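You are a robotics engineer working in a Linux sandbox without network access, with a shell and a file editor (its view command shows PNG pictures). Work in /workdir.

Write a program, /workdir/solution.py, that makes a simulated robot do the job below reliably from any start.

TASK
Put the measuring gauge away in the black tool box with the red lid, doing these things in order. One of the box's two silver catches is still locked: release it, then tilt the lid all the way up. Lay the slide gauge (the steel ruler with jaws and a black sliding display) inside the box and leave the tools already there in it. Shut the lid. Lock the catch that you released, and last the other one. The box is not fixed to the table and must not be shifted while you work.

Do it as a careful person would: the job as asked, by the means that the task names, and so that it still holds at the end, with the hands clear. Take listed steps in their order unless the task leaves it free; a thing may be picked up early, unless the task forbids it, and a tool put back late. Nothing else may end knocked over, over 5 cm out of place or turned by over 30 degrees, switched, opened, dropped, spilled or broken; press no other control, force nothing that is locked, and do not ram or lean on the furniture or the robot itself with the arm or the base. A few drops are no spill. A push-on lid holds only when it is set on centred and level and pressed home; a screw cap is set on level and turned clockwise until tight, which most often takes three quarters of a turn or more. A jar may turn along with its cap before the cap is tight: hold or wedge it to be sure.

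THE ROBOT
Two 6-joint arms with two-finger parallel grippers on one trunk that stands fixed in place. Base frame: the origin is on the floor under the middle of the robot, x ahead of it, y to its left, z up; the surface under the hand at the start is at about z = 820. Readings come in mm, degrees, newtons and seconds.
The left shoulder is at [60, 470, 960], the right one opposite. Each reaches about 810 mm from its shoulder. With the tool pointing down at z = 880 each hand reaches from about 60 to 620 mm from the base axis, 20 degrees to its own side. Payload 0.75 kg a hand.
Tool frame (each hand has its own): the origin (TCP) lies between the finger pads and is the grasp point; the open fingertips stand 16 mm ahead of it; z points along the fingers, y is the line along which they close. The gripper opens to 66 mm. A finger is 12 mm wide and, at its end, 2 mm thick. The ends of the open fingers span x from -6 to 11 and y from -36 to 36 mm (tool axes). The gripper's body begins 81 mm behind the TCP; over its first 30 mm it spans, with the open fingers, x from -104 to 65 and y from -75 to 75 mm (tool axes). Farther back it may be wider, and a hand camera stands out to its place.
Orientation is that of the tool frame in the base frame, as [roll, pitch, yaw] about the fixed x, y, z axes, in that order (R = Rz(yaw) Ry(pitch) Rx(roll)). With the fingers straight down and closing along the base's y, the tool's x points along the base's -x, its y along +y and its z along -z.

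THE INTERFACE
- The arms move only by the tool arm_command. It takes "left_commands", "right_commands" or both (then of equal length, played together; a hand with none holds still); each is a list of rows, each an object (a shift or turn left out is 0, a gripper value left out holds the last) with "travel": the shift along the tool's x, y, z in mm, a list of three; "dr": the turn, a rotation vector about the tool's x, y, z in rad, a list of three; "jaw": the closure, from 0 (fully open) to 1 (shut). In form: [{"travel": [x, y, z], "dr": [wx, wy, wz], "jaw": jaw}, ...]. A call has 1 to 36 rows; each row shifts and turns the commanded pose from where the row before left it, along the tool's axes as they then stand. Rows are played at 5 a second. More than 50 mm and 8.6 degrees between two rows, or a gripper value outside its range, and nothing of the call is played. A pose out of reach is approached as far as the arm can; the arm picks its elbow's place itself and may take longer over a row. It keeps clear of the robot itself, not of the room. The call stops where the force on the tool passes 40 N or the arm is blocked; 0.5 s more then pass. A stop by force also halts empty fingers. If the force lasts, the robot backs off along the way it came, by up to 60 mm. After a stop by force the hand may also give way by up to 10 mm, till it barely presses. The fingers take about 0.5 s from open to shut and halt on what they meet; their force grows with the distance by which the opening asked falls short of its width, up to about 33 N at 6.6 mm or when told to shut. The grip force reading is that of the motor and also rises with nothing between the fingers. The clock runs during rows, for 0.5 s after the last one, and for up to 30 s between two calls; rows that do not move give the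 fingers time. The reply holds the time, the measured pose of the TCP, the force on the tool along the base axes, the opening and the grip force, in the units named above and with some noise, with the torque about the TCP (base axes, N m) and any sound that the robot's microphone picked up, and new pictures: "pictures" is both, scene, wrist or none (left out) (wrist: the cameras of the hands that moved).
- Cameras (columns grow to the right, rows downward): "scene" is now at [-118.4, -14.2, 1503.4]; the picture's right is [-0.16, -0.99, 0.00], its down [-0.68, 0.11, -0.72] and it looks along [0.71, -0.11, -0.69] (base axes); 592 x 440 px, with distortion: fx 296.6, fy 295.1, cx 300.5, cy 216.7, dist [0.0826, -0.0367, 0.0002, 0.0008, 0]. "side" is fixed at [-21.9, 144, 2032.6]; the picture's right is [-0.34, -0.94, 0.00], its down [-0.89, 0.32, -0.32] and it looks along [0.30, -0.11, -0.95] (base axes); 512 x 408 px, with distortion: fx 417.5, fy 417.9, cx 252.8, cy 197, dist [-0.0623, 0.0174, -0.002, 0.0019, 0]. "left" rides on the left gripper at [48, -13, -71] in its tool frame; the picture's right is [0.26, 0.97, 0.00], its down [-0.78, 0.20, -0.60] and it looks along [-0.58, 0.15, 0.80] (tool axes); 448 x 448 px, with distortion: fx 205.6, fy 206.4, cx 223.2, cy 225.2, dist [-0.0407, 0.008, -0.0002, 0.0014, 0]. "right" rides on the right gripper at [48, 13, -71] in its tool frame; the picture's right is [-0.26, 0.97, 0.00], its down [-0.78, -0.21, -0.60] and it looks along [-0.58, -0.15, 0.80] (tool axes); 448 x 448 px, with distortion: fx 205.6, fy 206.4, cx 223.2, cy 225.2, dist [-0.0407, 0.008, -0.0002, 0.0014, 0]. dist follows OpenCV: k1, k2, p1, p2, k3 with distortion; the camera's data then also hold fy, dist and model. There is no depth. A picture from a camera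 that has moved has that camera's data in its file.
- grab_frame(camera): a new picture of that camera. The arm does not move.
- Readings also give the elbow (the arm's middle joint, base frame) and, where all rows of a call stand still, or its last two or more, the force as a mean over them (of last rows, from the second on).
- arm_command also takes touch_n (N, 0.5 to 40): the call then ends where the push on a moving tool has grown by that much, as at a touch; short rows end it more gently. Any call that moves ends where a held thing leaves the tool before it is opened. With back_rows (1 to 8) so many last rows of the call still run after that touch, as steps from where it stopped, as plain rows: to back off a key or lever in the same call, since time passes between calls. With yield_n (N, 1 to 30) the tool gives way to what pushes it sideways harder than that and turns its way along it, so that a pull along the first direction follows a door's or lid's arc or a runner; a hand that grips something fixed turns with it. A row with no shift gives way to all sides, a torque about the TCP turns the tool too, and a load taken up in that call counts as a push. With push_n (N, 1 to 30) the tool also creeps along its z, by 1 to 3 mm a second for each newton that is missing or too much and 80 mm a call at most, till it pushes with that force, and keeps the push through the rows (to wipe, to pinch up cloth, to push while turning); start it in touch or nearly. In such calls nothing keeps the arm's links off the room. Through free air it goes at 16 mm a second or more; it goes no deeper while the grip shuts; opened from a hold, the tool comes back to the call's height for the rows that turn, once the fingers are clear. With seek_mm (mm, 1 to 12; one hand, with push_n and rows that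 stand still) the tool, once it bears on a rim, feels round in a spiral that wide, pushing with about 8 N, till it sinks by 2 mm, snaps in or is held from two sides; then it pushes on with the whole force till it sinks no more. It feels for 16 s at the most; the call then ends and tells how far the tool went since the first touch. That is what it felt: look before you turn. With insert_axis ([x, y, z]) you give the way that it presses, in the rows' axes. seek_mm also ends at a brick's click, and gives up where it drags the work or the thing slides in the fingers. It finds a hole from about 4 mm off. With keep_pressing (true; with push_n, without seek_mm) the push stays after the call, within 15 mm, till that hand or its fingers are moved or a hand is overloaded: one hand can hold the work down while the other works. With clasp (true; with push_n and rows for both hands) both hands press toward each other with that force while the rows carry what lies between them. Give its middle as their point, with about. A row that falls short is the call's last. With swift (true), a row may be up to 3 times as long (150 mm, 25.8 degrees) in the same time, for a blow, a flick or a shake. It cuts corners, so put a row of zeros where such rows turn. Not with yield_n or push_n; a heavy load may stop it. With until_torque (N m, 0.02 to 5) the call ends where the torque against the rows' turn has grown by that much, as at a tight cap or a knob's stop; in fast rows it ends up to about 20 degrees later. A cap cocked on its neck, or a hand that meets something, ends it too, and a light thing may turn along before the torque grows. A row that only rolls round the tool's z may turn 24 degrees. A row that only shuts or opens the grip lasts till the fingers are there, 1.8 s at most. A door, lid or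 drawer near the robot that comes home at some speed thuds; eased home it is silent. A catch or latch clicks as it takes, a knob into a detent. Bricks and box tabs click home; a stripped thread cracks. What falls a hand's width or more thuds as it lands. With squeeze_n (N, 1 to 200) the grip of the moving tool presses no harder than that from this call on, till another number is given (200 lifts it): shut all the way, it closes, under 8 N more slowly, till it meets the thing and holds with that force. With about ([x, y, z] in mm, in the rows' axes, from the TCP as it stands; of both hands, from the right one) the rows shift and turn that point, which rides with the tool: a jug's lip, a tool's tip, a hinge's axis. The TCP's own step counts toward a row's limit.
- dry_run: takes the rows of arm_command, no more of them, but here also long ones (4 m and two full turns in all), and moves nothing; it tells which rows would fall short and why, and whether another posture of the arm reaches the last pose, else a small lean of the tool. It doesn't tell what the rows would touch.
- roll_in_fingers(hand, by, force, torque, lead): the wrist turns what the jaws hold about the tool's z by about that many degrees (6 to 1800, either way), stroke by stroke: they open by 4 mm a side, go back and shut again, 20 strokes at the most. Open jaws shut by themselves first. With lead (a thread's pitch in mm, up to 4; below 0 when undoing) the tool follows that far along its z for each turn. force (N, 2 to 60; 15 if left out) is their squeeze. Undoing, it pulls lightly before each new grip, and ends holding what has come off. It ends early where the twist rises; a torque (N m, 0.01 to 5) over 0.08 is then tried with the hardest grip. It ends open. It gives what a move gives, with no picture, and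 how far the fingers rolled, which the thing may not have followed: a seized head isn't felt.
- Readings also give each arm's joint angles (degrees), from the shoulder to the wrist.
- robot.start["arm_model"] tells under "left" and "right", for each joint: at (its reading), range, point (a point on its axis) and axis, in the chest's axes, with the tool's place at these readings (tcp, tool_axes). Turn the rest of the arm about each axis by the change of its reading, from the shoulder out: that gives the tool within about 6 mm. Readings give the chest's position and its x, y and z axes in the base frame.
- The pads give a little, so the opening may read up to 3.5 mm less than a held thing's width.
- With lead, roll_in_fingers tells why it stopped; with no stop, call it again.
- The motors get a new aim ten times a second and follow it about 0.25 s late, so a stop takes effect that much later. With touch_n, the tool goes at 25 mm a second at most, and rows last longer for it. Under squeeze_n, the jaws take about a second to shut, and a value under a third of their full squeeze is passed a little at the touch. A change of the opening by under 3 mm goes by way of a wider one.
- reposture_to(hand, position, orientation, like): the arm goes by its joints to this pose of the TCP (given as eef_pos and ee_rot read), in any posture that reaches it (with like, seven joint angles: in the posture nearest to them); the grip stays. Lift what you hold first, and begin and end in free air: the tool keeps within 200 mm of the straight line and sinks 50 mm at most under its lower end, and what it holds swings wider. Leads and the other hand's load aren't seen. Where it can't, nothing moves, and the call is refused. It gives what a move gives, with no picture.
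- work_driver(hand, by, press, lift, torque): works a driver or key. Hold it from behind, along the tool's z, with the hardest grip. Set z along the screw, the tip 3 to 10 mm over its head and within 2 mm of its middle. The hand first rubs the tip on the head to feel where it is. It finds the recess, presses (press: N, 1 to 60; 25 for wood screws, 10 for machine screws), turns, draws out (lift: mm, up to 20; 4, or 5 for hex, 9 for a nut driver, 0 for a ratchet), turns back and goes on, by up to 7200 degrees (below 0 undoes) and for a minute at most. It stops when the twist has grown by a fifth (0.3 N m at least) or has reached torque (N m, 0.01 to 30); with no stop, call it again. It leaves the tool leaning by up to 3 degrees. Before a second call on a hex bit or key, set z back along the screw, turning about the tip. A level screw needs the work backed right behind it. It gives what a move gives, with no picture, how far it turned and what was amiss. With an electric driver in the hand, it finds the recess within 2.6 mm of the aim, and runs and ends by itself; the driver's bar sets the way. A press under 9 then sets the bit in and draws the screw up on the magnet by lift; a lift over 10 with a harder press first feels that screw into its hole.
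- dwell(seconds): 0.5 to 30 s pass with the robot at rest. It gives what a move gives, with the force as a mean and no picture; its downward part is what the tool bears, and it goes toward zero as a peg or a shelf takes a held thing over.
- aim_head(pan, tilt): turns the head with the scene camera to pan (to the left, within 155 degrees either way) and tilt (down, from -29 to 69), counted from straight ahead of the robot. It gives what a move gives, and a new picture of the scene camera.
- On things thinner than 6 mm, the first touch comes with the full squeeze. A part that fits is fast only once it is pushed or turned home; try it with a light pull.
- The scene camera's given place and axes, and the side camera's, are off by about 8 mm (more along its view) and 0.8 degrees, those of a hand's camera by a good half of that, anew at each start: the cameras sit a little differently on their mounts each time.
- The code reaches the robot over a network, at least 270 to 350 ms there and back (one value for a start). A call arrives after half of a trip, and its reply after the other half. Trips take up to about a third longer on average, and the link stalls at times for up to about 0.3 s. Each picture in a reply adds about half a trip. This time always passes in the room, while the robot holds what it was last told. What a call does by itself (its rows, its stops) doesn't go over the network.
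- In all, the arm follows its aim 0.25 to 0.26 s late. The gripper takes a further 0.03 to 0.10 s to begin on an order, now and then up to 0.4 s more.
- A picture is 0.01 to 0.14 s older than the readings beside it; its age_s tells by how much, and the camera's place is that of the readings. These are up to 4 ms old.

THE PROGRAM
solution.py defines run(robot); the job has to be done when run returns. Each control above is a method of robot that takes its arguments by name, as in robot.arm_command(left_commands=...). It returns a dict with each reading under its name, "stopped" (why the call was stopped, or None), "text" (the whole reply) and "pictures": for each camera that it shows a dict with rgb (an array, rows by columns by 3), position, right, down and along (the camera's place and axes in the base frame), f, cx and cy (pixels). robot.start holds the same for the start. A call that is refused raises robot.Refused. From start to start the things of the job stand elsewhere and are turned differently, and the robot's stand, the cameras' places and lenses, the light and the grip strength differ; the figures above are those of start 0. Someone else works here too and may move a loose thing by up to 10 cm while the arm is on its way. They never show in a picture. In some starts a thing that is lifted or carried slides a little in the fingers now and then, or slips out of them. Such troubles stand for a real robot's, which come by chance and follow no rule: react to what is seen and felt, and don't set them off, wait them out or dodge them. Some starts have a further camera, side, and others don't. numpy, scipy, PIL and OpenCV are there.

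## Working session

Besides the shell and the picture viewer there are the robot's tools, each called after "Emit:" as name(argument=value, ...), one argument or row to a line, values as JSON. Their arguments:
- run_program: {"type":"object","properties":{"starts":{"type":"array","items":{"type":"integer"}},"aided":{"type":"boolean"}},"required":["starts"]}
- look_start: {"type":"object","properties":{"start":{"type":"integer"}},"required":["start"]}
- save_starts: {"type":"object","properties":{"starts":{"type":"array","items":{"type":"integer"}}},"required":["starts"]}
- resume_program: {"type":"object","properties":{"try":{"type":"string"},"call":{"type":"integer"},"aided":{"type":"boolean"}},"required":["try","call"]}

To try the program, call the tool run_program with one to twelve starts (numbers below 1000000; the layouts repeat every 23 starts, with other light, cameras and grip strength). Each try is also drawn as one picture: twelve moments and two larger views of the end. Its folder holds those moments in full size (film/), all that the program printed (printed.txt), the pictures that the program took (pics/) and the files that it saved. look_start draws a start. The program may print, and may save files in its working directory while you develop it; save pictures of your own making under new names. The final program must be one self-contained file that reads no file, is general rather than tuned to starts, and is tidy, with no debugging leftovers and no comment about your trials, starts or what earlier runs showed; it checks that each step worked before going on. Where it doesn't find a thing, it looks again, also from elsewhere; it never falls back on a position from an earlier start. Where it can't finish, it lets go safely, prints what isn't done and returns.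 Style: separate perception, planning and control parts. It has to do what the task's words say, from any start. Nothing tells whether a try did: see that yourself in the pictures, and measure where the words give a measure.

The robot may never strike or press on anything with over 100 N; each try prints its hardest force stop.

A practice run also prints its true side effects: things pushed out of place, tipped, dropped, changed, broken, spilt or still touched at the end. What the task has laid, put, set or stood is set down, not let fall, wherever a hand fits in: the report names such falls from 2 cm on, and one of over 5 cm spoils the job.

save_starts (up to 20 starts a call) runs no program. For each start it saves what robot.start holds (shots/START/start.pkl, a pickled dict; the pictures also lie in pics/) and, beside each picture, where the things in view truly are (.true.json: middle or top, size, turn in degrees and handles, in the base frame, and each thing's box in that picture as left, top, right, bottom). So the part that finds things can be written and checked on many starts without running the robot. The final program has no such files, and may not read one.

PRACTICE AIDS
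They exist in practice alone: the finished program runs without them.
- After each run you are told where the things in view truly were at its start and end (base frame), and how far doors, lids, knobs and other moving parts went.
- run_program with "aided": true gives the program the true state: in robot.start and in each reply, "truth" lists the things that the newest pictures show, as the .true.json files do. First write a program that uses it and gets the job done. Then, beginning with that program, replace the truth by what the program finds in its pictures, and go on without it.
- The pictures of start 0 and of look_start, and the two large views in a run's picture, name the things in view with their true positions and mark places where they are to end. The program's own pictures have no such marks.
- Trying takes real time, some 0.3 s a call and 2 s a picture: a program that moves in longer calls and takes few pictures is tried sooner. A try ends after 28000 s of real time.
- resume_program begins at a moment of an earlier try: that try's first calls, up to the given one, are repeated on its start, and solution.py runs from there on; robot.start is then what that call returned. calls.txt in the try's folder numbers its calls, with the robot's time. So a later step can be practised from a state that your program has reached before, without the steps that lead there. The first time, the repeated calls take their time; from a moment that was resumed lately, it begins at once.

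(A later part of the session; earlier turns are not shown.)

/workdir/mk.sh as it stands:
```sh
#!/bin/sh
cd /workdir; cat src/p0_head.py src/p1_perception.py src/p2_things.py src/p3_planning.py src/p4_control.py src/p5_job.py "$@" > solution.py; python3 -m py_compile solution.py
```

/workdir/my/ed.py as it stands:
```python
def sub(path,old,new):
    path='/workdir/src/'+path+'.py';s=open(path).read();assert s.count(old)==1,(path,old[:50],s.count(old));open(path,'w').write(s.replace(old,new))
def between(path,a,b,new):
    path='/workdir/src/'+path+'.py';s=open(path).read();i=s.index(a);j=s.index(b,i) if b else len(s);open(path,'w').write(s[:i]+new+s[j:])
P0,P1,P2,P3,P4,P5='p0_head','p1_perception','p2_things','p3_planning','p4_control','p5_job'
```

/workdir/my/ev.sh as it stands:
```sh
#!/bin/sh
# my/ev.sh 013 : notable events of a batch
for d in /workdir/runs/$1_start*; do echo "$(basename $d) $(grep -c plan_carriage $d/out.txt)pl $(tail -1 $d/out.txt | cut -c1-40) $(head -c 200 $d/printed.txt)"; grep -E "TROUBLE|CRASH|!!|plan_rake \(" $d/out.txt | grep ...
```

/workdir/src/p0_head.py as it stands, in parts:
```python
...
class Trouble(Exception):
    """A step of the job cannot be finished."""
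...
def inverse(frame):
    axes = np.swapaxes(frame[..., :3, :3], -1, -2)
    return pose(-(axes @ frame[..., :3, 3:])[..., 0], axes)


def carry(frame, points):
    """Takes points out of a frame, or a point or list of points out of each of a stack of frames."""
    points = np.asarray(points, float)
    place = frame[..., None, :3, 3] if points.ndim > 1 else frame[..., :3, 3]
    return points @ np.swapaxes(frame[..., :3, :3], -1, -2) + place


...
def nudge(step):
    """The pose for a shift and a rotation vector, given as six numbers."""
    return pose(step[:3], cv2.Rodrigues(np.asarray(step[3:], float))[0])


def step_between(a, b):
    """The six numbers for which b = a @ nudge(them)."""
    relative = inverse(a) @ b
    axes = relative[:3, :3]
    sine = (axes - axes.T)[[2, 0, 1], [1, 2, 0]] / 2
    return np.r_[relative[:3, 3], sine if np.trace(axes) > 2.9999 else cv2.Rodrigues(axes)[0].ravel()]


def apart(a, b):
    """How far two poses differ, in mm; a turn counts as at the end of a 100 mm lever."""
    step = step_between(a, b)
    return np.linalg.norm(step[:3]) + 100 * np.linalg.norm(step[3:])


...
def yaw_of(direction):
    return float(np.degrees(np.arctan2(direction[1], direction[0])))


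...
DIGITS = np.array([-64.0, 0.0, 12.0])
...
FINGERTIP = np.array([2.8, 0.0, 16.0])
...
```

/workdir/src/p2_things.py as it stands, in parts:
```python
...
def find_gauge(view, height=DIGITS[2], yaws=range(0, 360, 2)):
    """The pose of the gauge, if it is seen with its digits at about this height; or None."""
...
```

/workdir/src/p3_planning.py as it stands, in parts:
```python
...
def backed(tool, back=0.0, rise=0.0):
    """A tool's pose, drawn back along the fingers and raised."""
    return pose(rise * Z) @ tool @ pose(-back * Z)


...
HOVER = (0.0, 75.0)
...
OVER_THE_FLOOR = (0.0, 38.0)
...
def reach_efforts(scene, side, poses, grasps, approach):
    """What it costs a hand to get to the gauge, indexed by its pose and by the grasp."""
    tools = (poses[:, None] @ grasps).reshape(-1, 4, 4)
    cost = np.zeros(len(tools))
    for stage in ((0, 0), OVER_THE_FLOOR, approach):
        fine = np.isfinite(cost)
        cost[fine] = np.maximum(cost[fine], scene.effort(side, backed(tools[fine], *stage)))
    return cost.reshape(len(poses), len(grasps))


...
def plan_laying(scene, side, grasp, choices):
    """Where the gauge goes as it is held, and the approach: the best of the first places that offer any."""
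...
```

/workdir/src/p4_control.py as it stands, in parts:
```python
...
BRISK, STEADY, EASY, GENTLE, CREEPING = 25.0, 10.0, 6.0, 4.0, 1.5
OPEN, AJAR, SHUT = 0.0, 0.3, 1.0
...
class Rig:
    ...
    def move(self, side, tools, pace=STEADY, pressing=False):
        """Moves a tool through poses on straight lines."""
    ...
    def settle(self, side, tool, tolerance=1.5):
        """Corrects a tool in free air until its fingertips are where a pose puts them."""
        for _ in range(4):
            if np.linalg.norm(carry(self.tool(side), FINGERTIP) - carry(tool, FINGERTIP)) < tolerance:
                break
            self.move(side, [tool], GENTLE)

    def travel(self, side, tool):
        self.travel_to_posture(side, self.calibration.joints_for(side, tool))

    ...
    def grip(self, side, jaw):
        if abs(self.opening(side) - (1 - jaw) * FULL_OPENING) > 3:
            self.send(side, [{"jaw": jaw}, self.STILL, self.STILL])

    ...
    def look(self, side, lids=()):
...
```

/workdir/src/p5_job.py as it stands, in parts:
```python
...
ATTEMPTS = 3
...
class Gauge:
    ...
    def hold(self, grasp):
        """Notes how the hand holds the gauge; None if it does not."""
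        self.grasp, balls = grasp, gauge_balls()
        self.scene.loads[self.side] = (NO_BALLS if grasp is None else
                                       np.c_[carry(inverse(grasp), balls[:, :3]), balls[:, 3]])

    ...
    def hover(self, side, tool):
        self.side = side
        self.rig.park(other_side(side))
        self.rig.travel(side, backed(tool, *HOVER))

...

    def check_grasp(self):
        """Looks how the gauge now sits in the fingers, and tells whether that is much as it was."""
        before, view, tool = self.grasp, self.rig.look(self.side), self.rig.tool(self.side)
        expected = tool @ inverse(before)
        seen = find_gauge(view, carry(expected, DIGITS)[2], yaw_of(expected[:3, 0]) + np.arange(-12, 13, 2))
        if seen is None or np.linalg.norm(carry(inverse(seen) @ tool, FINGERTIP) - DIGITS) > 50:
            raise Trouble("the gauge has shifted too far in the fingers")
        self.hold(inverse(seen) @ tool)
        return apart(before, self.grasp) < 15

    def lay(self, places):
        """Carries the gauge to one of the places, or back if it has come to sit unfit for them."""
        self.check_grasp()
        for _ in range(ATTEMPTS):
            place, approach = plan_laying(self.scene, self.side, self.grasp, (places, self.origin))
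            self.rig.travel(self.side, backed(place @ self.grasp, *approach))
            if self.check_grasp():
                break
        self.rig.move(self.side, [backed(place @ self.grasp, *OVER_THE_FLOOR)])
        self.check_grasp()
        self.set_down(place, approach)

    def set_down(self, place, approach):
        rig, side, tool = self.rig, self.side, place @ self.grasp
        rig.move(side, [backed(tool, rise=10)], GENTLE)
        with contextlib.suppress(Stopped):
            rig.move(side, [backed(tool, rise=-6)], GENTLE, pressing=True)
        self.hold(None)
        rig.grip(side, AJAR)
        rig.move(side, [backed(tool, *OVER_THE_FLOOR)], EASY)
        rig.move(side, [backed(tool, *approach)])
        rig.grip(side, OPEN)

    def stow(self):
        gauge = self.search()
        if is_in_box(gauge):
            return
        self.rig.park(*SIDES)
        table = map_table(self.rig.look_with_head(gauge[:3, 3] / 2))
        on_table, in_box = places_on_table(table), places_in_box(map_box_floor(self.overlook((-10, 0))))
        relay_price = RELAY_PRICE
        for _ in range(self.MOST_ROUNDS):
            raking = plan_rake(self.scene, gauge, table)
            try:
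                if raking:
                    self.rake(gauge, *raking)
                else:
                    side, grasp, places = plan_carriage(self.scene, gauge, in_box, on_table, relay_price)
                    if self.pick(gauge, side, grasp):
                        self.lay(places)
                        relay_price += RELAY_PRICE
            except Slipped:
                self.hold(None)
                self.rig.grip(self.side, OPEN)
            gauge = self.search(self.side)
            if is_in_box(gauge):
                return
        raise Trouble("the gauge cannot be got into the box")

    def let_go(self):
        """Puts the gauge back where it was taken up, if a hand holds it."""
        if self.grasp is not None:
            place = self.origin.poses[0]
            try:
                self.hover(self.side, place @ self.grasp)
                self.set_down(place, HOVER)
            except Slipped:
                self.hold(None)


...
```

View /workdir/my/a.png

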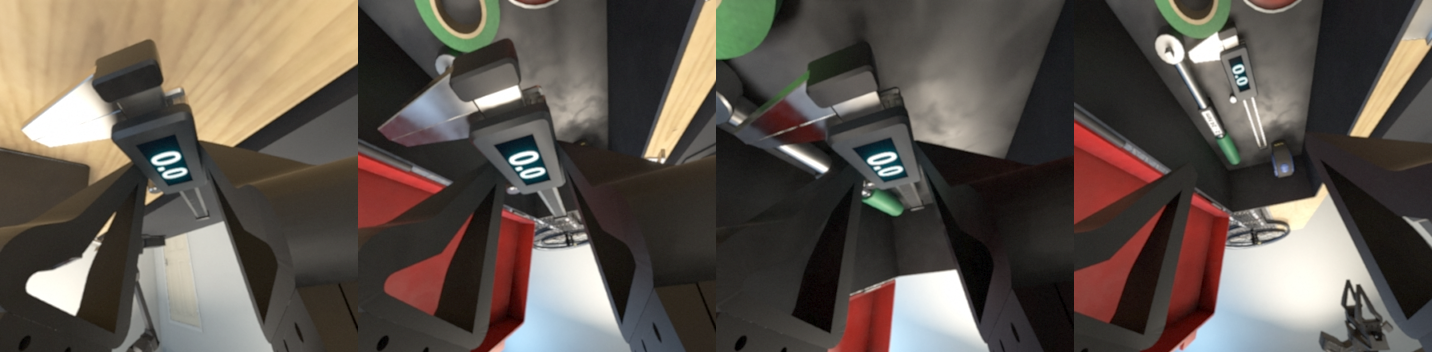

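```bash
cd /workdir && cat > my/e1.py <<'EOF'
from ed import *
sub(P3,"    for stage in ((0, 0), OVER_THE_FLOOR, approach):\n","    for stage in ((0, 0), *np.linspace(OVER_THE_FLOOR, approach, int(sum(approach) / 30))):\n")
between(P5,'    def check_grasp','    def stow','''    def check_grasp(self):
        """Looks how the gauge now sits in the fingers, between which it can only slide and pivot."""
        view, tool = self.rig.look(self.side), self.rig.tool(self.side)
        expected = tool @ inverse(self.grasp)
        seen = find_gauge(view, carry(expected, DIGITS)[2], yaw_of(expected[:3, 0]) + np.arange(-4, 5, 2))
        if seen is None or np.linalg.norm(carry(inverse(seen) @ tool, FINGERTIP) - DIGITS) > 50:
            raise Trouble("the gauge has shifted too far in the fingers")
        self.hold(self.grasp @ nudge(step_between(self.grasp, inverse(seen) @ tool) * [1, 0, 1, 0, 1, 0]))

    def lay(self, places):
        """Carries the gauge to one of the places, or back if it has come to sit unfit for them."""
        self.check_grasp()
        for _ in range(ATTEMPTS):
            place, approach = plan_laying(self.scene, self.side, self.grasp, (places, self.origin))
            tool = place @ self.grasp
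            self.rig.travel(self.side, backed(tool, *approach))
            self.check_grasp()
            if apart(tool, place @ self.grasp) < 12:
                return self.set_down(tool, approach)
        raise Trouble("the gauge keeps sliding in the fingers")

    def set_down(self, tool, approach):
        rig, side = self.rig, self.side
        rig.settle(side, backed(tool, *approach), 5)
        rig.move(side, [backed(tool, *OVER_THE_FLOOR)])
        rig.move(side, [backed(tool, rise=10)], GENTLE)
        with contextlib.suppress(Stopped):
            rig.move(side, [backed(tool, rise=-6)], GENTLE, pressing=True)
        self.hold(None)
        rig.grip(side, AJAR)
        rig.move(side, [backed(tool, *OVER_THE_FLOOR)], EASY)
        rig.settle(side, backed(tool, *OVER_THE_FLOOR), 6)
        rig.move(side, [backed(tool, *approach)])
        rig.grip(side, OPEN)

''')
sub(P5,'''            place = self.origin.poses[0]
            try:
                self.hover(self.side, place @ self.grasp)
                self.set_down(place, HOVER)''','''            tool = self.origin.poses[0] @ self.grasp
            try:
                self.hover(self.side, tool)
                self.set_down(tool, HOVER)''')
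EOF
cd my && python3 e1.py && cd .. && ./mk.sh src/x_log.py; (OMP_NUM_THREADS=1 timeout 570 python3 my/c1.py "range(0,23,2)" "[0,9]" > my/o1.txt 2>&1 & OMP_NUM_THREADS=1 timeout 570 python3 my/c1.py "range(1,23,2)" "[0,9]" > my/o2.txt 2>&1; wait); cat my/o1.txt my/o2.txt | wc -l; cat my/o1.txt my/o2.txt | grep -E "FAIL|TIGHT|RAKE|e[23][0-9][ )]|r([0-9]|1[01]) |\|.*\|" | cut -c1-230
```

```text
46
1 0 [460  93] [-105 -364] 142 | [14.7, 13.7] r 10 + (2 e109) e114 r76 -> [-215    0] 90 (3 e48) e53 r35 | [1.0] l -5 - (3 e94) e106 r38 -> [-3 12] 78 (3 e46) e64 r18 17s
15 0 [460 178] [ -71 -472] -140 | [inf, 12.4] r 0 + (2 e109) e114 r80 -> [-200 -250] 90 (2 e89) e92 r42 | [1.5] l -10 - (3 e55) e62 r24 -> [-6  0] 78 (3 e64) e83 r18 27s
17 0 [460  57] [ -24 -268] -38 | [32.7, 16.2] r -10 - (2 e81) e87 r18 -> [-215  -50] 90 (4 e50) e54 r36 | [1.6] l -10 - (3 e79) e90 r36 -> [-6 12] 86 (3 e45) e61 r17 18s
3 9 [364 -30] [   9 -406] -24 | [1.2] r 0 - (2 e119) e124 r80 -> [ -3 -24] 82 TIGHT(4 e45) e67 r17 19s
15 9 [460 178] [ -87 -583] -165 | [inf, 12.9] r 0 + (2 e120) e126 r80 -> [-200 -300] 90 (2 e101) e105 r81 | [2.0] l -20 - (3 e50) e57 r39 -> [ -6 -24] 82 (3 e51) e85 r17 33s
```

Emit:
run_program(
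  starts=[115,118,119,120,126,129,131,133,135,136,116,132],
)

```text
start 115: the program ran to its end; ended at 448 s after 165 calls; force stops 0; side effects: none; picture: runs/014_start115/film.png
truly, at the start (base frame, mm): left catch middle [276.0, 130.0, 938.0], turned to 0.1 degrees (shut 0.0, open 70.0); tool box lid middle [388.0, 20.0, 978.0], turned to -0.0 degrees (shut 0.0, open 105.0); slide gauge middle [306.0, -325.0, 826.0], turned -143.0 degrees; right catch middle [262.0, -90.0, 912.0], turned to 70.0 degrees (shut 0.0, open 70.0); spray bottle trigger middle [630.0, -519.0, 1000.0], turned to -0.0 degrees (shut 0.0, open 20.0); sliding jaw middle [366.0, -302.0, 828.0], slid to 0.0 (shut 0.0, open 125.0); spray bottle middle [620.0, -490.0, 932.0], turned 110.0 degrees; folded tyre middle [598.0, 598.0, 857.0], turned -91.0 degrees
truly, at the end (base frame, mm): left catch middle [277.0, 130.0, 938.0], turned to 0.1 degrees (shut 0.0, open 70.0); tool box lid middle [388.0, 20.0, 978.0], turned to -0.0 degrees (shut 0.0, open 105.0); slide gauge middle [431.0, 85.0, 830.0], turned 78.0 degrees; right catch middle [277.0, -90.0, 938.0], turned to 0.1 degrees (shut 0.0, open 70.0); spray bottle trigger middle [630.0, -519.0, 1000.0], turned to -0.0 degrees (shut 0.0, open 20.0); spray bottle middle [620.0, -490.0, 932.0], turned 110.0 degrees; folded tyre middle [598.0, 598.0, 857.0], turned -91.0 degrees
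truly, parts that move: left catch turns from 0 (shut) to 70 (open) degrees: 0.1 at the start, 0.1 to 70 on the way, 0.1 at the end; tool box lid turns from 0 (shut) to 105 (open) degrees: -0 at the start, -0 to 105 on the way, -0 at the end; right catch turns from 0 (shut) to 70 (open) degrees: 70 at the start, 0.1 to 70 on the way, 0.1 at the end; spray bottle trigger turns from 0 (shut) to 20 (open) degrees: -0 at the start, -0 to -0 on the way, -0 at the end; sliding jaw slides from 0 (shut) to 125 (open) mm: 0 at the start, 0 to 0 on the way, 0 at the end; red rebound knob turns from 0 (shut) to 180 (open) degrees: 0 at the start, 0 to 0 on the way, 0 at the end

start 118: the program ran to its end; ended at 414 s after 152 calls; force stops 0; side effects: none; picture: runs/014_start118/film.png
truly, at the start (base frame, mm): left catch middle [250.0, 80.0, 938.0], turned to 0.1 degrees (shut 0.0, open 70.0); tool box lid middle [362.0, -30.0, 978.0], turned to -0.0 degrees (shut 0.0, open 105.0); slide gauge middle [416.0, -416.0, 826.0], turned -49.0 degrees; right catch middle [236.0, -140.0, 912.0], turned to 70.0 degrees (shut 0.0, open 70.0); sliding jaw middle [389.0, -359.0, 828.0], slid to 0.0 (shut 0.0, open 125.0); spray bottle trigger middle [630.0, -569.0, 1000.0], turned to -0.0 degrees (shut 0.0, open 20.0); spray bottle middle [620.0, -540.0, 932.0], turned 110.0 degrees; folded tyre middle [598.0, 548.0, 857.0], turned -91.0 degrees
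truly, at the end (base frame, mm): left catch middle [250.0, 80.0, 938.0], turned to 0.1 degrees (shut 0.0, open 70.0); tool box lid middle [362.0, -30.0, 978.0], turned to -0.0 degrees (shut 0.0, open 105.0); slide gauge middle [392.0, 35.0, 830.0], turned 83.0 degrees; right catch middle [250.0, -140.0, 938.0], turned to 0.1 degrees (shut 0.0, open 70.0); spray bottle trigger middle [630.0, -569.0, 1000.0], turned to -0.0 degrees (shut 0.0, open 20.0); spray bottle middle [620.0, -540.0, 932.0], turned 110.0 degrees; folded tyre middle [598.0, 548.0, 857.0], turned -91.0 degrees
truly, parts that move: left catch turns from 0 (shut) to 70 (open) degrees: 0.1 at the start, 0.1 to 70 on the way, 0.1 at the end; tool box lid turns from 0 (shut) to 105 (open) degrees: -0 at the start, -0 to 105 on the way, -0 at the end; right catch turns from 0 (shut) to 70 (open) degrees: 70 at the start, 0.1 to 70 on the way, 0.1 at the end; sliding jaw slides from 0 (shut) to 125 (open) mm: 0 at the start, 0 to 0 on the way, 0 at the end; spray bottle trigger turns from 0 (shut) to 20 (open) degrees: -0 at the start, -0 to -0 on the way, -0 at the end; red rebound knob turns from 0 (shut) to 180 (open) degrees: 0 at the start, 0 to 0 on the way, 0 at the end

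start 119: the program ran to its end; ended at 435 s after 164 calls; force stops 0; side effects: none; picture: runs/014_start119/film.png
truly, at the start (base frame, mm): left catch middle [315.0, 130.0, 938.0], turned to 0.1 degrees (shut 0.0, open 70.0); tool box lid middle [427.0, 20.0, 978.0], turned to -0.0 degrees (shut 0.0, open 105.0); slide gauge middle [387.0, -424.0, 826.0], turned -39.0 degrees; right catch middle [301.0, -90.0, 912.0], turned to 70.0 degrees (shut 0.0, open 70.0); sliding jaw middle [351.0, -372.0, 828.0], slid to 0.0 (shut 0.0, open 125.0); spray bottle trigger middle [630.0, -519.0, 1000.0], turned to -0.0 degrees (shut 0.0, open 20.0); spray bottle middle [620.0, -490.0, 932.0], turned 110.0 degrees; folded tyre middle [598.0, 598.0, 857.0], turned -91.0 degrees
truly, at the end (base frame, mm): left catch middle [315.0, 130.0, 938.0], turned to 0.1 degrees (shut 0.0, open 70.0); tool box lid middle [427.0, 20.0, 978.0], turned to -0.0 degrees (shut 0.0, open 105.0); slide gauge middle [450.0, 53.0, 830.0], turned 86.0 degrees; right catch middle [315.0, -90.0, 938.0], turned to 0.1 degrees (shut 0.0, open 70.0); spray bottle trigger middle [630.0, -519.0, 1000.0], turned to -0.0 degrees (shut 0.0, open 20.0); spray bottle middle [620.0, -490.0, 932.0], turned 110.0 degrees
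truly, parts that move: left catch turns from 0 (shut) to 70 (open) degrees: 0.1 at the start, 0.1 to 70 on the way, 0.1 at the end; tool box lid turns from 0 (shut) to 105 (open) degrees: -0 at the start, -0 to 105 on the way, -0 at the end; right catch turns from 0 (shut) to 70 (open) degrees: 70 at the start, 0.1 to 70 on the way, 0.1 at the end; sliding jaw slides from 0 (shut) to 125 (open) mm: 0 at the start, 0 to 0 on the way, 0 at the end; spray bottle trigger turns from 0 (shut) to 20 (open) degrees: -0 at the start, -0 to -0 on the way, -0 at the end; red rebound knob turns from 0 (shut) to 180 (open) degrees: 0 at the start, 0 to 0 on the way, 0 at the end

start 120: the program ran to its end; ended at 403 s after 158 calls; force stops 0; side effects: none; picture: runs/014_start120/film.png
truly, at the start (base frame, mm): left catch middle [255.0, 180.0, 938.0], turned to 0.1 degrees (shut 0.0, open 70.0); tool box lid middle [367.0, 70.0, 978.0], turned to -0.0 degrees (shut 0.0, open 105.0); slide gauge middle [534.0, -281.0, 826.0], turned 14.0 degrees; right catch middle [241.0, -40.0, 912.0], turned to 70.0 degrees (shut 0.0, open 70.0); spray bottle trigger middle [680.0, -469.0, 1000.0], turned to -0.0 degrees (shut 0.0, open 20.0); sliding jaw middle [470.0, -279.0, 828.0], slid to 0.0 (shut 0.0, open 125.0); spray bottle middle [670.0, -440.0, 932.0], turned 110.0 degrees
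truly, at the end (base frame, mm): left catch middle [256.0, 180.0, 938.0], turned to 0.1 degrees (shut 0.0, open 70.0); tool box lid middle [367.0, 70.0, 978.0], turned to -0.0 degrees (shut 0.0, open 105.0); slide gauge middle [392.0, 126.0, 830.0], turned 86.0 degrees; right catch middle [256.0, -40.0, 938.0], turned to 0.1 degrees (shut 0.0, open 70.0); spray bottle trigger middle [680.0, -469.0, 1000.0], turned to -0.0 degrees (shut 0.0, open 20.0)
truly, parts that move: left catch turns from 0 (shut) to 70 (open) degrees: 0.1 at the start, 0.1 to 70 on the way, 0.1 at the end; tool box lid turns from 0 (shut) to 105 (open) degrees: -0 at the start, -0 to 105 on the way, -0 at the end; right catch turns from 0 (shut) to 70 (open) degrees: 70 at the start, 0.1 to 70 on the way, 0.1 at the end; spray bottle trigger turns from 0 (shut) to 20 (open) degrees: -0 at the start, -0 to -0 on the way, -0 at the end; sliding jaw slides from 0 (shut) to 125 (open) mm: 0 at the start, 0 to 0 on the way, 0 at the end; red rebound knob turns from 0 (shut) to 180 (open) degrees: 0 at the start, 0 to 0 on the way, 0 at the end

start 126: the program ran to its end; ended at 398 s after 152 calls; force stops 0; side effects: none; picture: runs/014_start126/film.png
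truly, at the start (base frame, mm): left catch middle [249.0, 130.0, 938.0], turned to 0.1 degrees (shut 0.0, open 70.0); tool box lid middle [361.0, 20.0, 978.0], turned to -0.0 degrees (shut 0.0, open 105.0); slide gauge middle [318.0, -365.0, 826.0], turned -59.0 degrees; right catch middle [235.0, -90.0, 912.0], turned to 70.0 degrees (shut 0.0, open 70.0); sliding jaw middle [301.0, -304.0, 828.0], slid to 0.0 (shut 0.0, open 125.0); spray bottle trigger middle [680.0, -519.0, 1000.0], turned to -0.0 degrees (shut 0.0, open 20.0); spray bottle middle [670.0, -490.0, 932.0], turned 110.0 degrees
truly, at the end (base frame, mm): left catch middle [250.0, 130.0, 938.0], turned to 0.1 degrees (shut 0.0, open 70.0); tool box lid middle [361.0, 20.0, 978.0], turned to -0.0 degrees (shut 0.0, open 105.0); slide gauge middle [395.0, 84.0, 830.0], turned 79.0 degrees; right catch middle [250.0, -90.0, 938.0], turned to 0.1 degrees (shut 0.0, open 70.0); spray bottle trigger middle [680.0, -519.0, 1000.0], turned to -0.0 degrees (shut 0.0, open 20.0)
truly, parts that move: left catch turns from 0 (shut) to 70 (open) degrees: 0.1 at the start, 0.1 to 70 on the way, 0.1 at the end; tool box lid turns from 0 (shut) to 105 (open) degrees: -0 at the start, -0 to 105 on the way, -0 at the end; right catch turns from 0 (shut) to 70 (open) degrees: 70 at the start, 0.1 to 70 on the way, 0.1 at the end; sliding jaw slides from 0 (shut) to 125 (open) mm: 0 at the start, 0 to 0 on the way, 0 at the end; spray bottle trigger turns from 0 (shut) to 20 (open) degrees: -0 at the start, -0 to -0 on the way, -0 at the end; red rebound knob turns from 0 (shut) to 180 (open) degrees: 0 at the start, 0 to 0 on the way, 0 at the end

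start 129: the program ran to its end; ended at 435 s after 163 calls; force stops 0; side effects: none; picture: runs/014_start129/film.png
truly, at the start (base frame, mm): left catch middle [309.0, 130.0, 938.0], turned to 0.1 degrees (shut 0.0, open 70.0); tool box lid middle [421.0, 20.0, 978.0], turned to -0.0 degrees (shut 0.0, open 105.0); slide gauge middle [412.0, -352.0, 826.0], turned -29.0 degrees; right catch middle [295.0, -90.0, 912.0], turned to 70.0 degrees (shut 0.0, open 70.0); spray bottle trigger middle [630.0, -519.0, 1000.0], turned to -0.0 degrees (shut 0.0, open 20.0); sliding jaw middle [366.0, -307.0, 828.0], slid to 0.0 (shut 0.0, open 125.0); spray bottle middle [620.0, -490.0, 932.0], turned 110.0 degrees; folded tyre middle [598.0, 598.0, 857.0], turned -91.0 degrees
truly, at the end (base frame, mm): left catch middle [309.0, 130.0, 938.0], turned to 0.1 degrees (shut 0.0, open 70.0); tool box lid middle [421.0, 20.0, 978.0], turned to -0.0 degrees (shut 0.0, open 105.0); slide gauge middle [453.0, 63.0, 830.0], turned 82.0 degrees; right catch middle [309.0, -90.0, 938.0], turned to 0.1 degrees (shut 0.0, open 70.0); spray bottle trigger middle [630.0, -519.0, 1000.0], turned to -0.0 degrees (shut 0.0, open 20.0); spray bottle middle [620.0, -490.0, 932.0], turned 110.0 degrees
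truly, parts that move: left catch turns from 0 (shut) to 70 (open) degrees: 0.1 at the start, 0.1 to 70 on the way, 0.1 at the end; tool box lid turns from 0 (shut) to 105 (open) degrees: -0 at the start, -0 to 105 on the way, -0 at the end; right catch turns from 0 (shut) to 70 (open) degrees: 70 at the start, 0.1 to 70 on the way, 0.1 at the end; spray bottle trigger turns from 0 (shut) to 20 (open) degrees: -0 at the start, -0 to -0 on the way, -0 at the end; sliding jaw slides from 0 (shut) to 125 (open) mm: 0 at the start, 0 to 0 on the way, 0 at the end; red rebound knob turns from 0 (shut) to 180 (open) degrees: 0 at the start, 0 to 0 on the way, 0 at the end

start 131: the program ran to its end; ended at 390 s after 151 calls; force stops 0; side effects: none; picture: runs/014_start131/film.png
truly, at the start (base frame, mm): left catch middle [344.0, 80.0, 938.0], turned to 0.1 degrees (shut 0.0, open 70.0); tool box lid middle [456.0, -30.0, 978.0], turned to -0.0 degrees (shut 0.0, open 105.0); slide gauge middle [514.0, -398.0, 826.0], turned 21.0 degrees; right catch middle [330.0, -140.0, 912.0], turned to 70.0 degrees (shut 0.0, open 70.0); sliding jaw middle [451.0, -404.0, 828.0], slid to 0.0 (shut 0.0, open 125.0); spray bottle trigger middle [680.0, -569.0, 1000.0], turned to -0.0 degrees (shut 0.0, open 20.0)
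truly, at the end (base frame, mm): left catch middle [344.0, 80.0, 938.0], turned to 0.1 degrees (shut 0.0, open 70.0); tool box lid middle [456.0, -30.0, 978.0], turned to -0.0 degrees (shut 0.0, open 105.0); slide gauge middle [485.0, 36.0, 830.0], turned 82.0 degrees; right catch middle [345.0, -140.0, 938.0], turned to 0.1 degrees (shut 0.0, open 70.0); spray bottle trigger middle [680.0, -569.0, 1000.0], turned to -0.0 degrees (shut 0.0, open 20.0)
truly, parts that move: left catch turns from 0 (shut) to 70 (open) degrees: 0.1 at the start, 0.1 to 70 on the way, 0.1 at the end; tool box lid turns from 0 (shut) to 105 (open) degrees: -0 at the start, -0 to 105 on the way, -0 at the end; right catch turns from 0 (shut) to 70 (open) degrees: 70 at the start, 0.1 to 70 on the way, 0.1 at the end; sliding jaw slides from 0 (shut) to 125 (open) mm: 0 at the start, 0 to 0 on the way, 0 at the end; spray bottle trigger turns from 0 (shut) to 20 (open) degrees: -0 at the start, -0 to -0 on the way, -0 at the end; red rebound knob turns from 0 (shut) to 180 (open) degrees: 0 at the start, 0 to 0 on the way, 0 at the end

start 133: the program ran to its end; ended at 435 s after 157 calls; force stops 0; side effects: none; picture: runs/014_start133/film.png
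truly, at the start (base frame, mm): left catch middle [346.0, 112.0, 938.0], turned to 0.1 degrees (shut 0.0, open 70.0); tool box lid middle [458.0, 2.0, 978.0], turned to -0.0 degrees (shut 0.0, open 105.0); slide gauge middle [396.0, -363.0, 826.0], turned -13.0 degrees; right catch middle [332.0, -108.0, 912.0], turned to 70.0 degrees (shut 0.0, open 70.0); sliding jaw middle [341.0, -332.0, 828.0], slid to 0.0 (shut 0.0, open 125.0); spray bottle trigger middle [630.0, -569.0, 1000.0], turned to -0.0 degrees (shut 0.0, open 20.0); spray bottle middle [620.0, -540.0, 932.0], turned 110.0 degrees; folded tyre middle [598.0, 548.0, 857.0], turned -91.0 degrees
truly, at the end (base frame, mm): left catch middle [346.0, 112.0, 938.0], turned to 0.1 degrees (shut 0.0, open 70.0); tool box lid middle [458.0, 2.0, 978.0], turned to -0.0 degrees (shut 0.0, open 105.0); slide gauge middle [481.0, 72.0, 830.0], turned 86.0 degrees; right catch middle [346.0, -108.0, 938.0], turned to 0.1 degrees (shut 0.0, open 70.0); spray bottle trigger middle [630.0, -569.0, 1000.0], turned to -0.0 degrees (shut 0.0, open 20.0); spray bottle middle [620.0, -540.0, 932.0], turned 110.0 degrees; folded tyre middle [598.0, 548.0, 857.0], turned -91.0 degrees
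truly, parts that move: left catch turns from 0 (shut) to 70 (open) degrees: 0.1 at the start, 0.1 to 70 on the way, 0.1 at the end; tool box lid turns from 0 (shut) to 105 (open) degrees: -0 at the start, -0 to 105 on the way, -0 at the end; right catch turns from 0 (shut) to 70 (open) degrees: 70 at the start, 0.1 to 70 on the way, 0.1 at the end; sliding jaw slides from 0 (shut) to 125 (open) mm: 0 at the start, 0 to 0 on the way, 0 at the end; spray bottle trigger turns from 0 (shut) to 20 (open) degrees: -0 at the start, -0 to -0 on the way, -0 at the end; red rebound knob turns from 0 (shut) to 180 (open) degrees: 0 at the start, 0 to 0 on the way, 0 at the end

start 135: the program ran to its end; ended at 415 s after 155 calls; force stops 0; side effects: none; picture: runs/014_start135/film.png
truly, at the start (base frame, mm): left catch middle [301.0, 130.0, 938.0], turned to 0.1 degrees (shut 0.0, open 70.0); tool box lid middle [413.0, 20.0, 978.0], turned to -0.0 degrees (shut 0.0, open 105.0); slide gauge middle [407.0, -424.0, 826.0], turned -117.0 degrees; right catch middle [287.0, -90.0, 912.0], turned to 70.0 degrees (shut 0.0, open 70.0); sliding jaw middle [450.0, -378.0, 828.0], slid to 0.0 (shut 0.0, open 125.0); spray bottle trigger middle [680.0, -519.0, 1000.0], turned to -0.0 degrees (shut 0.0, open 20.0); spray bottle middle [670.0, -490.0, 932.0], turned 110.0 degrees
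truly, at the end (base frame, mm): left catch middle [302.0, 130.0, 938.0], turned to 0.1 degrees (shut 0.0, open 70.0); tool box lid middle [413.0, 20.0, 978.0], turned to -0.0 degrees (shut 0.0, open 105.0); slide gauge middle [442.0, 51.0, 830.0], turned 82.0 degrees; right catch middle [301.0, -90.0, 938.0], turned to 0.1 degrees (shut 0.0, open 70.0); spray bottle trigger middle [680.0, -519.0, 1000.0], turned to -0.0 degrees (shut 0.0, open 20.0)
truly, parts that move: left catch turns from 0 (shut) to 70 (open) degrees: 0.1 at the start, 0.1 to 70 on the way, 0.1 at the end; tool box lid turns from 0 (shut) to 105 (open) degrees: -0 at the start, -0 to 105 on the way, -0 at the end; right catch turns from 0 (shut) to 70 (open) degrees: 70 at the start, 0.1 to 70 on the way, 0.1 at the end; sliding jaw slides from 0 (shut) to 125 (open) mm: 0 at the start, 0 to 0 on the way, 0 at the end; spray bottle trigger turns from 0 (shut) to 20 (open) degrees: -0 at the start, -0 to -0 on the way, -0 at the end; red rebound knob turns from 0 (shut) to 180 (open) degrees: 0 at the start, 0 to 0 on the way, 0 at the end

start 136: the program ran to its end; ended at 406 s after 154 calls; force stops 0; side effects: none; picture: runs/014_start136/film.png
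truly, at the start (base frame, mm): left catch middle [314.0, 80.0, 938.0], turned to 0.1 degrees (shut 0.0, open 70.0); tool box lid middle [426.0, -30.0, 978.0], turned to -0.0 degrees (shut 0.0, open 105.0); slide gauge middle [418.0, -402.0, 826.0], turned 17.0 degrees; right catch middle [300.0, -140.0, 912.0], turned to 70.0 degrees (shut 0.0, open 70.0); sliding jaw middle [355.0, -403.0, 828.0], slid to 0.0 (shut 0.0, open 125.0); spray bottle trigger middle [630.0, -569.0, 1000.0], turned to -0.0 degrees (shut 0.0, open 20.0); spray bottle middle [620.0, -540.0, 932.0], turned 110.0 degrees; folded tyre middle [598.0, 548.0, 857.0], turned -91.0 degrees
truly, at the end (base frame, mm): left catch middle [314.0, 80.0, 938.0], turned to 0.1 degrees (shut 0.0, open 70.0); tool box lid middle [425.0, -30.0, 978.0], turned to -0.0 degrees (shut 0.0, open 105.0); slide gauge middle [459.0, 22.0, 830.0], turned 78.0 degrees; right catch middle [314.0, -140.0, 938.0], turned to 0.1 degrees (shut 0.0, open 70.0); spray bottle trigger middle [630.0, -569.0, 1000.0], turned to -0.0 degrees (shut 0.0, open 20.0); spray bottle middle [620.0, -540.0, 932.0], turned 110.0 degrees; folded tyre middle [598.0, 548.0, 857.0], turned -91.0 degrees
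truly, parts that move: left catch turns from 0 (shut) to 70 (open) degrees: 0.1 at the start, 0.1 to 70 on the way, 0.1 at the end; tool box lid turns from 0 (shut) to 105 (open) degrees: -0 at the start, -0 to 105 on the way, -0 at the end; right catch turns from 0 (shut) to 70 (open) degrees: 70 at the start, 0.1 to 70 on the way, 0.1 at the end; sliding jaw slides from 0 (shut) to 125 (open) mm: 0 at the start, 0 to 0 on the way, 0 at the end; spray bottle trigger turns from 0 (shut) to 20 (open) degrees: -0 at the start, -0 to -0 on the way, -0 at the end; red rebound knob turns from 0 (shut) to 180 (open) degrees: 0 at the start, 0 to 0 on the way, 0 at the end

start 116: the program ran to its end; ended at 520 s after 185 calls; force stops 0; side effects: none; picture: runs/014_start116/film.png
truly, at the start (base frame, mm): left catch middle [346.0, 203.0, 938.0], turned to 0.1 degrees (shut 0.0, open 70.0); tool box lid middle [458.0, 93.0, 978.0], turned to -0.0 degrees (shut 0.0, open 105.0); slide gauge middle [316.0, -217.0, 826.0], turned 142.0 degrees; right catch middle [332.0, -17.0, 912.0], turned to 70.0 degrees (shut 0.0, open 70.0); spray bottle trigger middle [630.0, -519.0, 1000.0], turned to -0.0 degrees (shut 0.0, open 20.0); sliding jaw middle [353.0, -268.0, 828.0], slid to 0.0 (shut 0.0, open 125.0); spray bottle middle [620.0, -490.0, 932.0], turned 110.0 degrees; folded tyre middle [598.0, 598.0, 857.0], turned -91.0 degrees
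truly, at the end (base frame, mm): left catch middle [346.0, 203.0, 938.0], turned to 0.1 degrees (shut 0.0, open 70.0); tool box lid middle [457.0, 93.0, 978.0], turned to -0.0 degrees (shut 0.0, open 105.0); slide gauge middle [485.0, 121.0, 830.0], turned 82.0 degrees; right catch middle [346.0, -17.0, 938.0], turned to 0.1 degrees (shut 0.0, open 70.0); spray bottle trigger middle [630.0, -519.0, 1000.0], turned to -0.0 degrees (shut 0.0, open 20.0); spray bottle middle [620.0, -490.0, 932.0], turned 110.0 degrees; folded tyre middle [598.0, 598.0, 857.0], turned -91.0 degrees
truly, parts that move: left catch turns from 0 (shut) to 70 (open) degrees: 0.1 at the start, 0.1 to 70 on the way, 0.1 at the end; tool box lid turns from 0 (shut) to 105 (open) degrees: -0 at the start, -0 to 105 on the way, -0 at the end; right catch turns from 0 (shut) to 70 (open) degrees: 70 at the start, 0.1 to 70 on the way, 0.1 at the end; spray bottle trigger turns from 0 (shut) to 20 (open) degrees: -0 at the start, -0 to -0 on the way, -0 at the end; sliding jaw slides from 0 (shut) to 125 (open) mm: 0 at the start, 0 to 0 on the way, 0 at the end; red rebound knob turns from 0 (shut) to 180 (open) degrees: 0 at the start, 0 to 0 on the way, 0 at the end; left pedal platform turns from 0 (shut) to 360 (open) degrees: 0 at the start, 0 to 0 on the way, 0 at the end

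start 132: the program did not end by itself; ended at 192 s after 71 calls; force stops 0; side effects: none; picture: runs/014_start132/film.png
truly, at the start (base frame, mm): left catch middle [346.0, 167.0, 938.0], turned to 0.1 degrees (shut 0.0, open 70.0); tool box lid middle [458.0, 57.0, 978.0], turned to -0.0 degrees (shut 0.0, open 105.0); slide gauge middle [474.0, -266.0, 826.0], turned -38.0 degrees; right catch middle [332.0, -53.0, 912.0], turned to 70.0 degrees (shut 0.0, open 70.0); spray bottle trigger middle [630.0, -519.0, 1000.0], turned to -0.0 degrees (shut 0.0, open 20.0); spray bottle middle [620.0, -490.0, 932.0], turned 110.0 degrees; folded tyre middle [598.0, 598.0, 857.0], turned -91.0 degrees; sliding jaw middle [437.0, -215.0, 828.0], slid to 0.0 (shut 0.0, open 125.0)
truly, at the end (base frame, mm): left catch middle [332.0, 167.0, 912.0], turned to 70.0 degrees (shut 0.0, open 70.0); tool box lid middle [626.0, 57.0, 1031.0], turned to 105.0 degrees (shut 0.0, open 105.0); slide gauge middle [473.0, -257.0, 826.0], turned -44.0 degrees; tool box top [460.0, 57.0, 824.0], turned -90.0 degrees; right catch middle [332.0, -53.0, 912.0], turned to 70.0 degrees (shut 0.0, open 70.0); sliding jaw middle [442.0, -202.0, 828.0], slid to 0.6 (shut 0.0, open 125.0); grip paste tin middle [410.0, -88.0, 837.0], turned -90.0 degrees; insulating tape middle [480.0, -73.0, 833.0], turned -90.0 degrees; tool box middle [459.0, 57.0, 882.0], turned -90.0 degrees; spray bottle middle [620.0, -490.0, 932.0], turned 110.0 degrees; torque wrench middle [520.0, 65.0, 840.0], turned -90.0 degrees; spray bottle trigger middle [630.0, -519.0, 1000.0], turned to -0.0 degrees (shut 0.0, open 20.0); parts brush middle [760.0, -440.0, 837.0], turned -80.0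 degrees; tape measure middle [420.0, 207.0, 857.0], turned -90.0 degrees; 4 mm hex key middle [860.0, -93.0, 822.0], turned -90.0 degrees; folded tyre middle [598.0, 598.0, 857.0], turned -91.0 degrees
truly, parts that move: left catch turns from 0 (shut) to 70 (open) degrees: 0.1 at the start, 0.1 to 70 on the way, 70 at the end; tool box lid turns from 0 (shut) to 105 (open) degrees: -0 at the start, -0 to 105 on the way, 105 at the end; right catch turns from 0 (shut) to 70 (open) degrees: 70 at the start, 70 to 70 on the way, 70 at the end; spray bottle trigger turns from 0 (shut) to 20 (open) degrees: -0 at the start, -0 to -0 on the way, -0 at the end; sliding jaw slides from 0 (shut) to 125 (open) mm: 0 at the start, 0 to 0.6 on the way, 0.6 at the end; red rebound knob turns from 0 (shut) to 180 (open) degrees: 0 at the start, 0 to 0 on the way, 0 at the end
```

```bash
cd /workdir && my/ev.sh 014
```

```text
014_start115 2pl cpu 49.0 
014_start116 3pl cpu 62.76 
014_start118 1pl cpu 33.65 
014_start119 1pl cpu 30.23 
014_start120 1pl cpu 31.96 
014_start126 1pl cpu 32.52 
014_start129 2pl cpu 41.56 
014_start131 1pl cpu 23.25 
014_start132 1pl     plan_rake None 
   !! 69 None stopped in row 9 (right hand): the held thing left the tool; the commanded pose is now the measured one
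   TROUBLE 69 stow>pick>move the gauge slipped out of the right hand
014_start133 1pl cpu 24.18 
014_start135 1pl cpu 32.65 
014_start136 1pl cpu 26.66 
```

```bash
cd /workdir && ls runs | tail -15 && ls runs/014_start132 && tail -20 runs/014_start132/printed.txt && wc -l src/*.py
```

```text
013_start24
013_start8
013_start9
014_start115
014_start116
014_start118
014_start119
014_start120
014_start126
014_start129
014_start131
014_start132
014_start133
014_start135
014_start136
calls.txt
film
film.png
out.txt
pics
printed.txt
solution.py
    27 src/e1.py
    18 src/e2.py
    22 src/e3.py
    17 src/e4.py
    40 src/e5.py
     4 src/e6.py
     4 src/e7.py
     4 src/e8.py
    64 src/explib.py
   281 src/p0_head.py
   357 src/p1_perception.py
   153 src/p2_things.py
   379 src/p3_planning.py
   252 src/p4_control.py
   407 src/p5_job.py
    70 src/x_log.py
    68 src/x_rig.py
  2167 total
```

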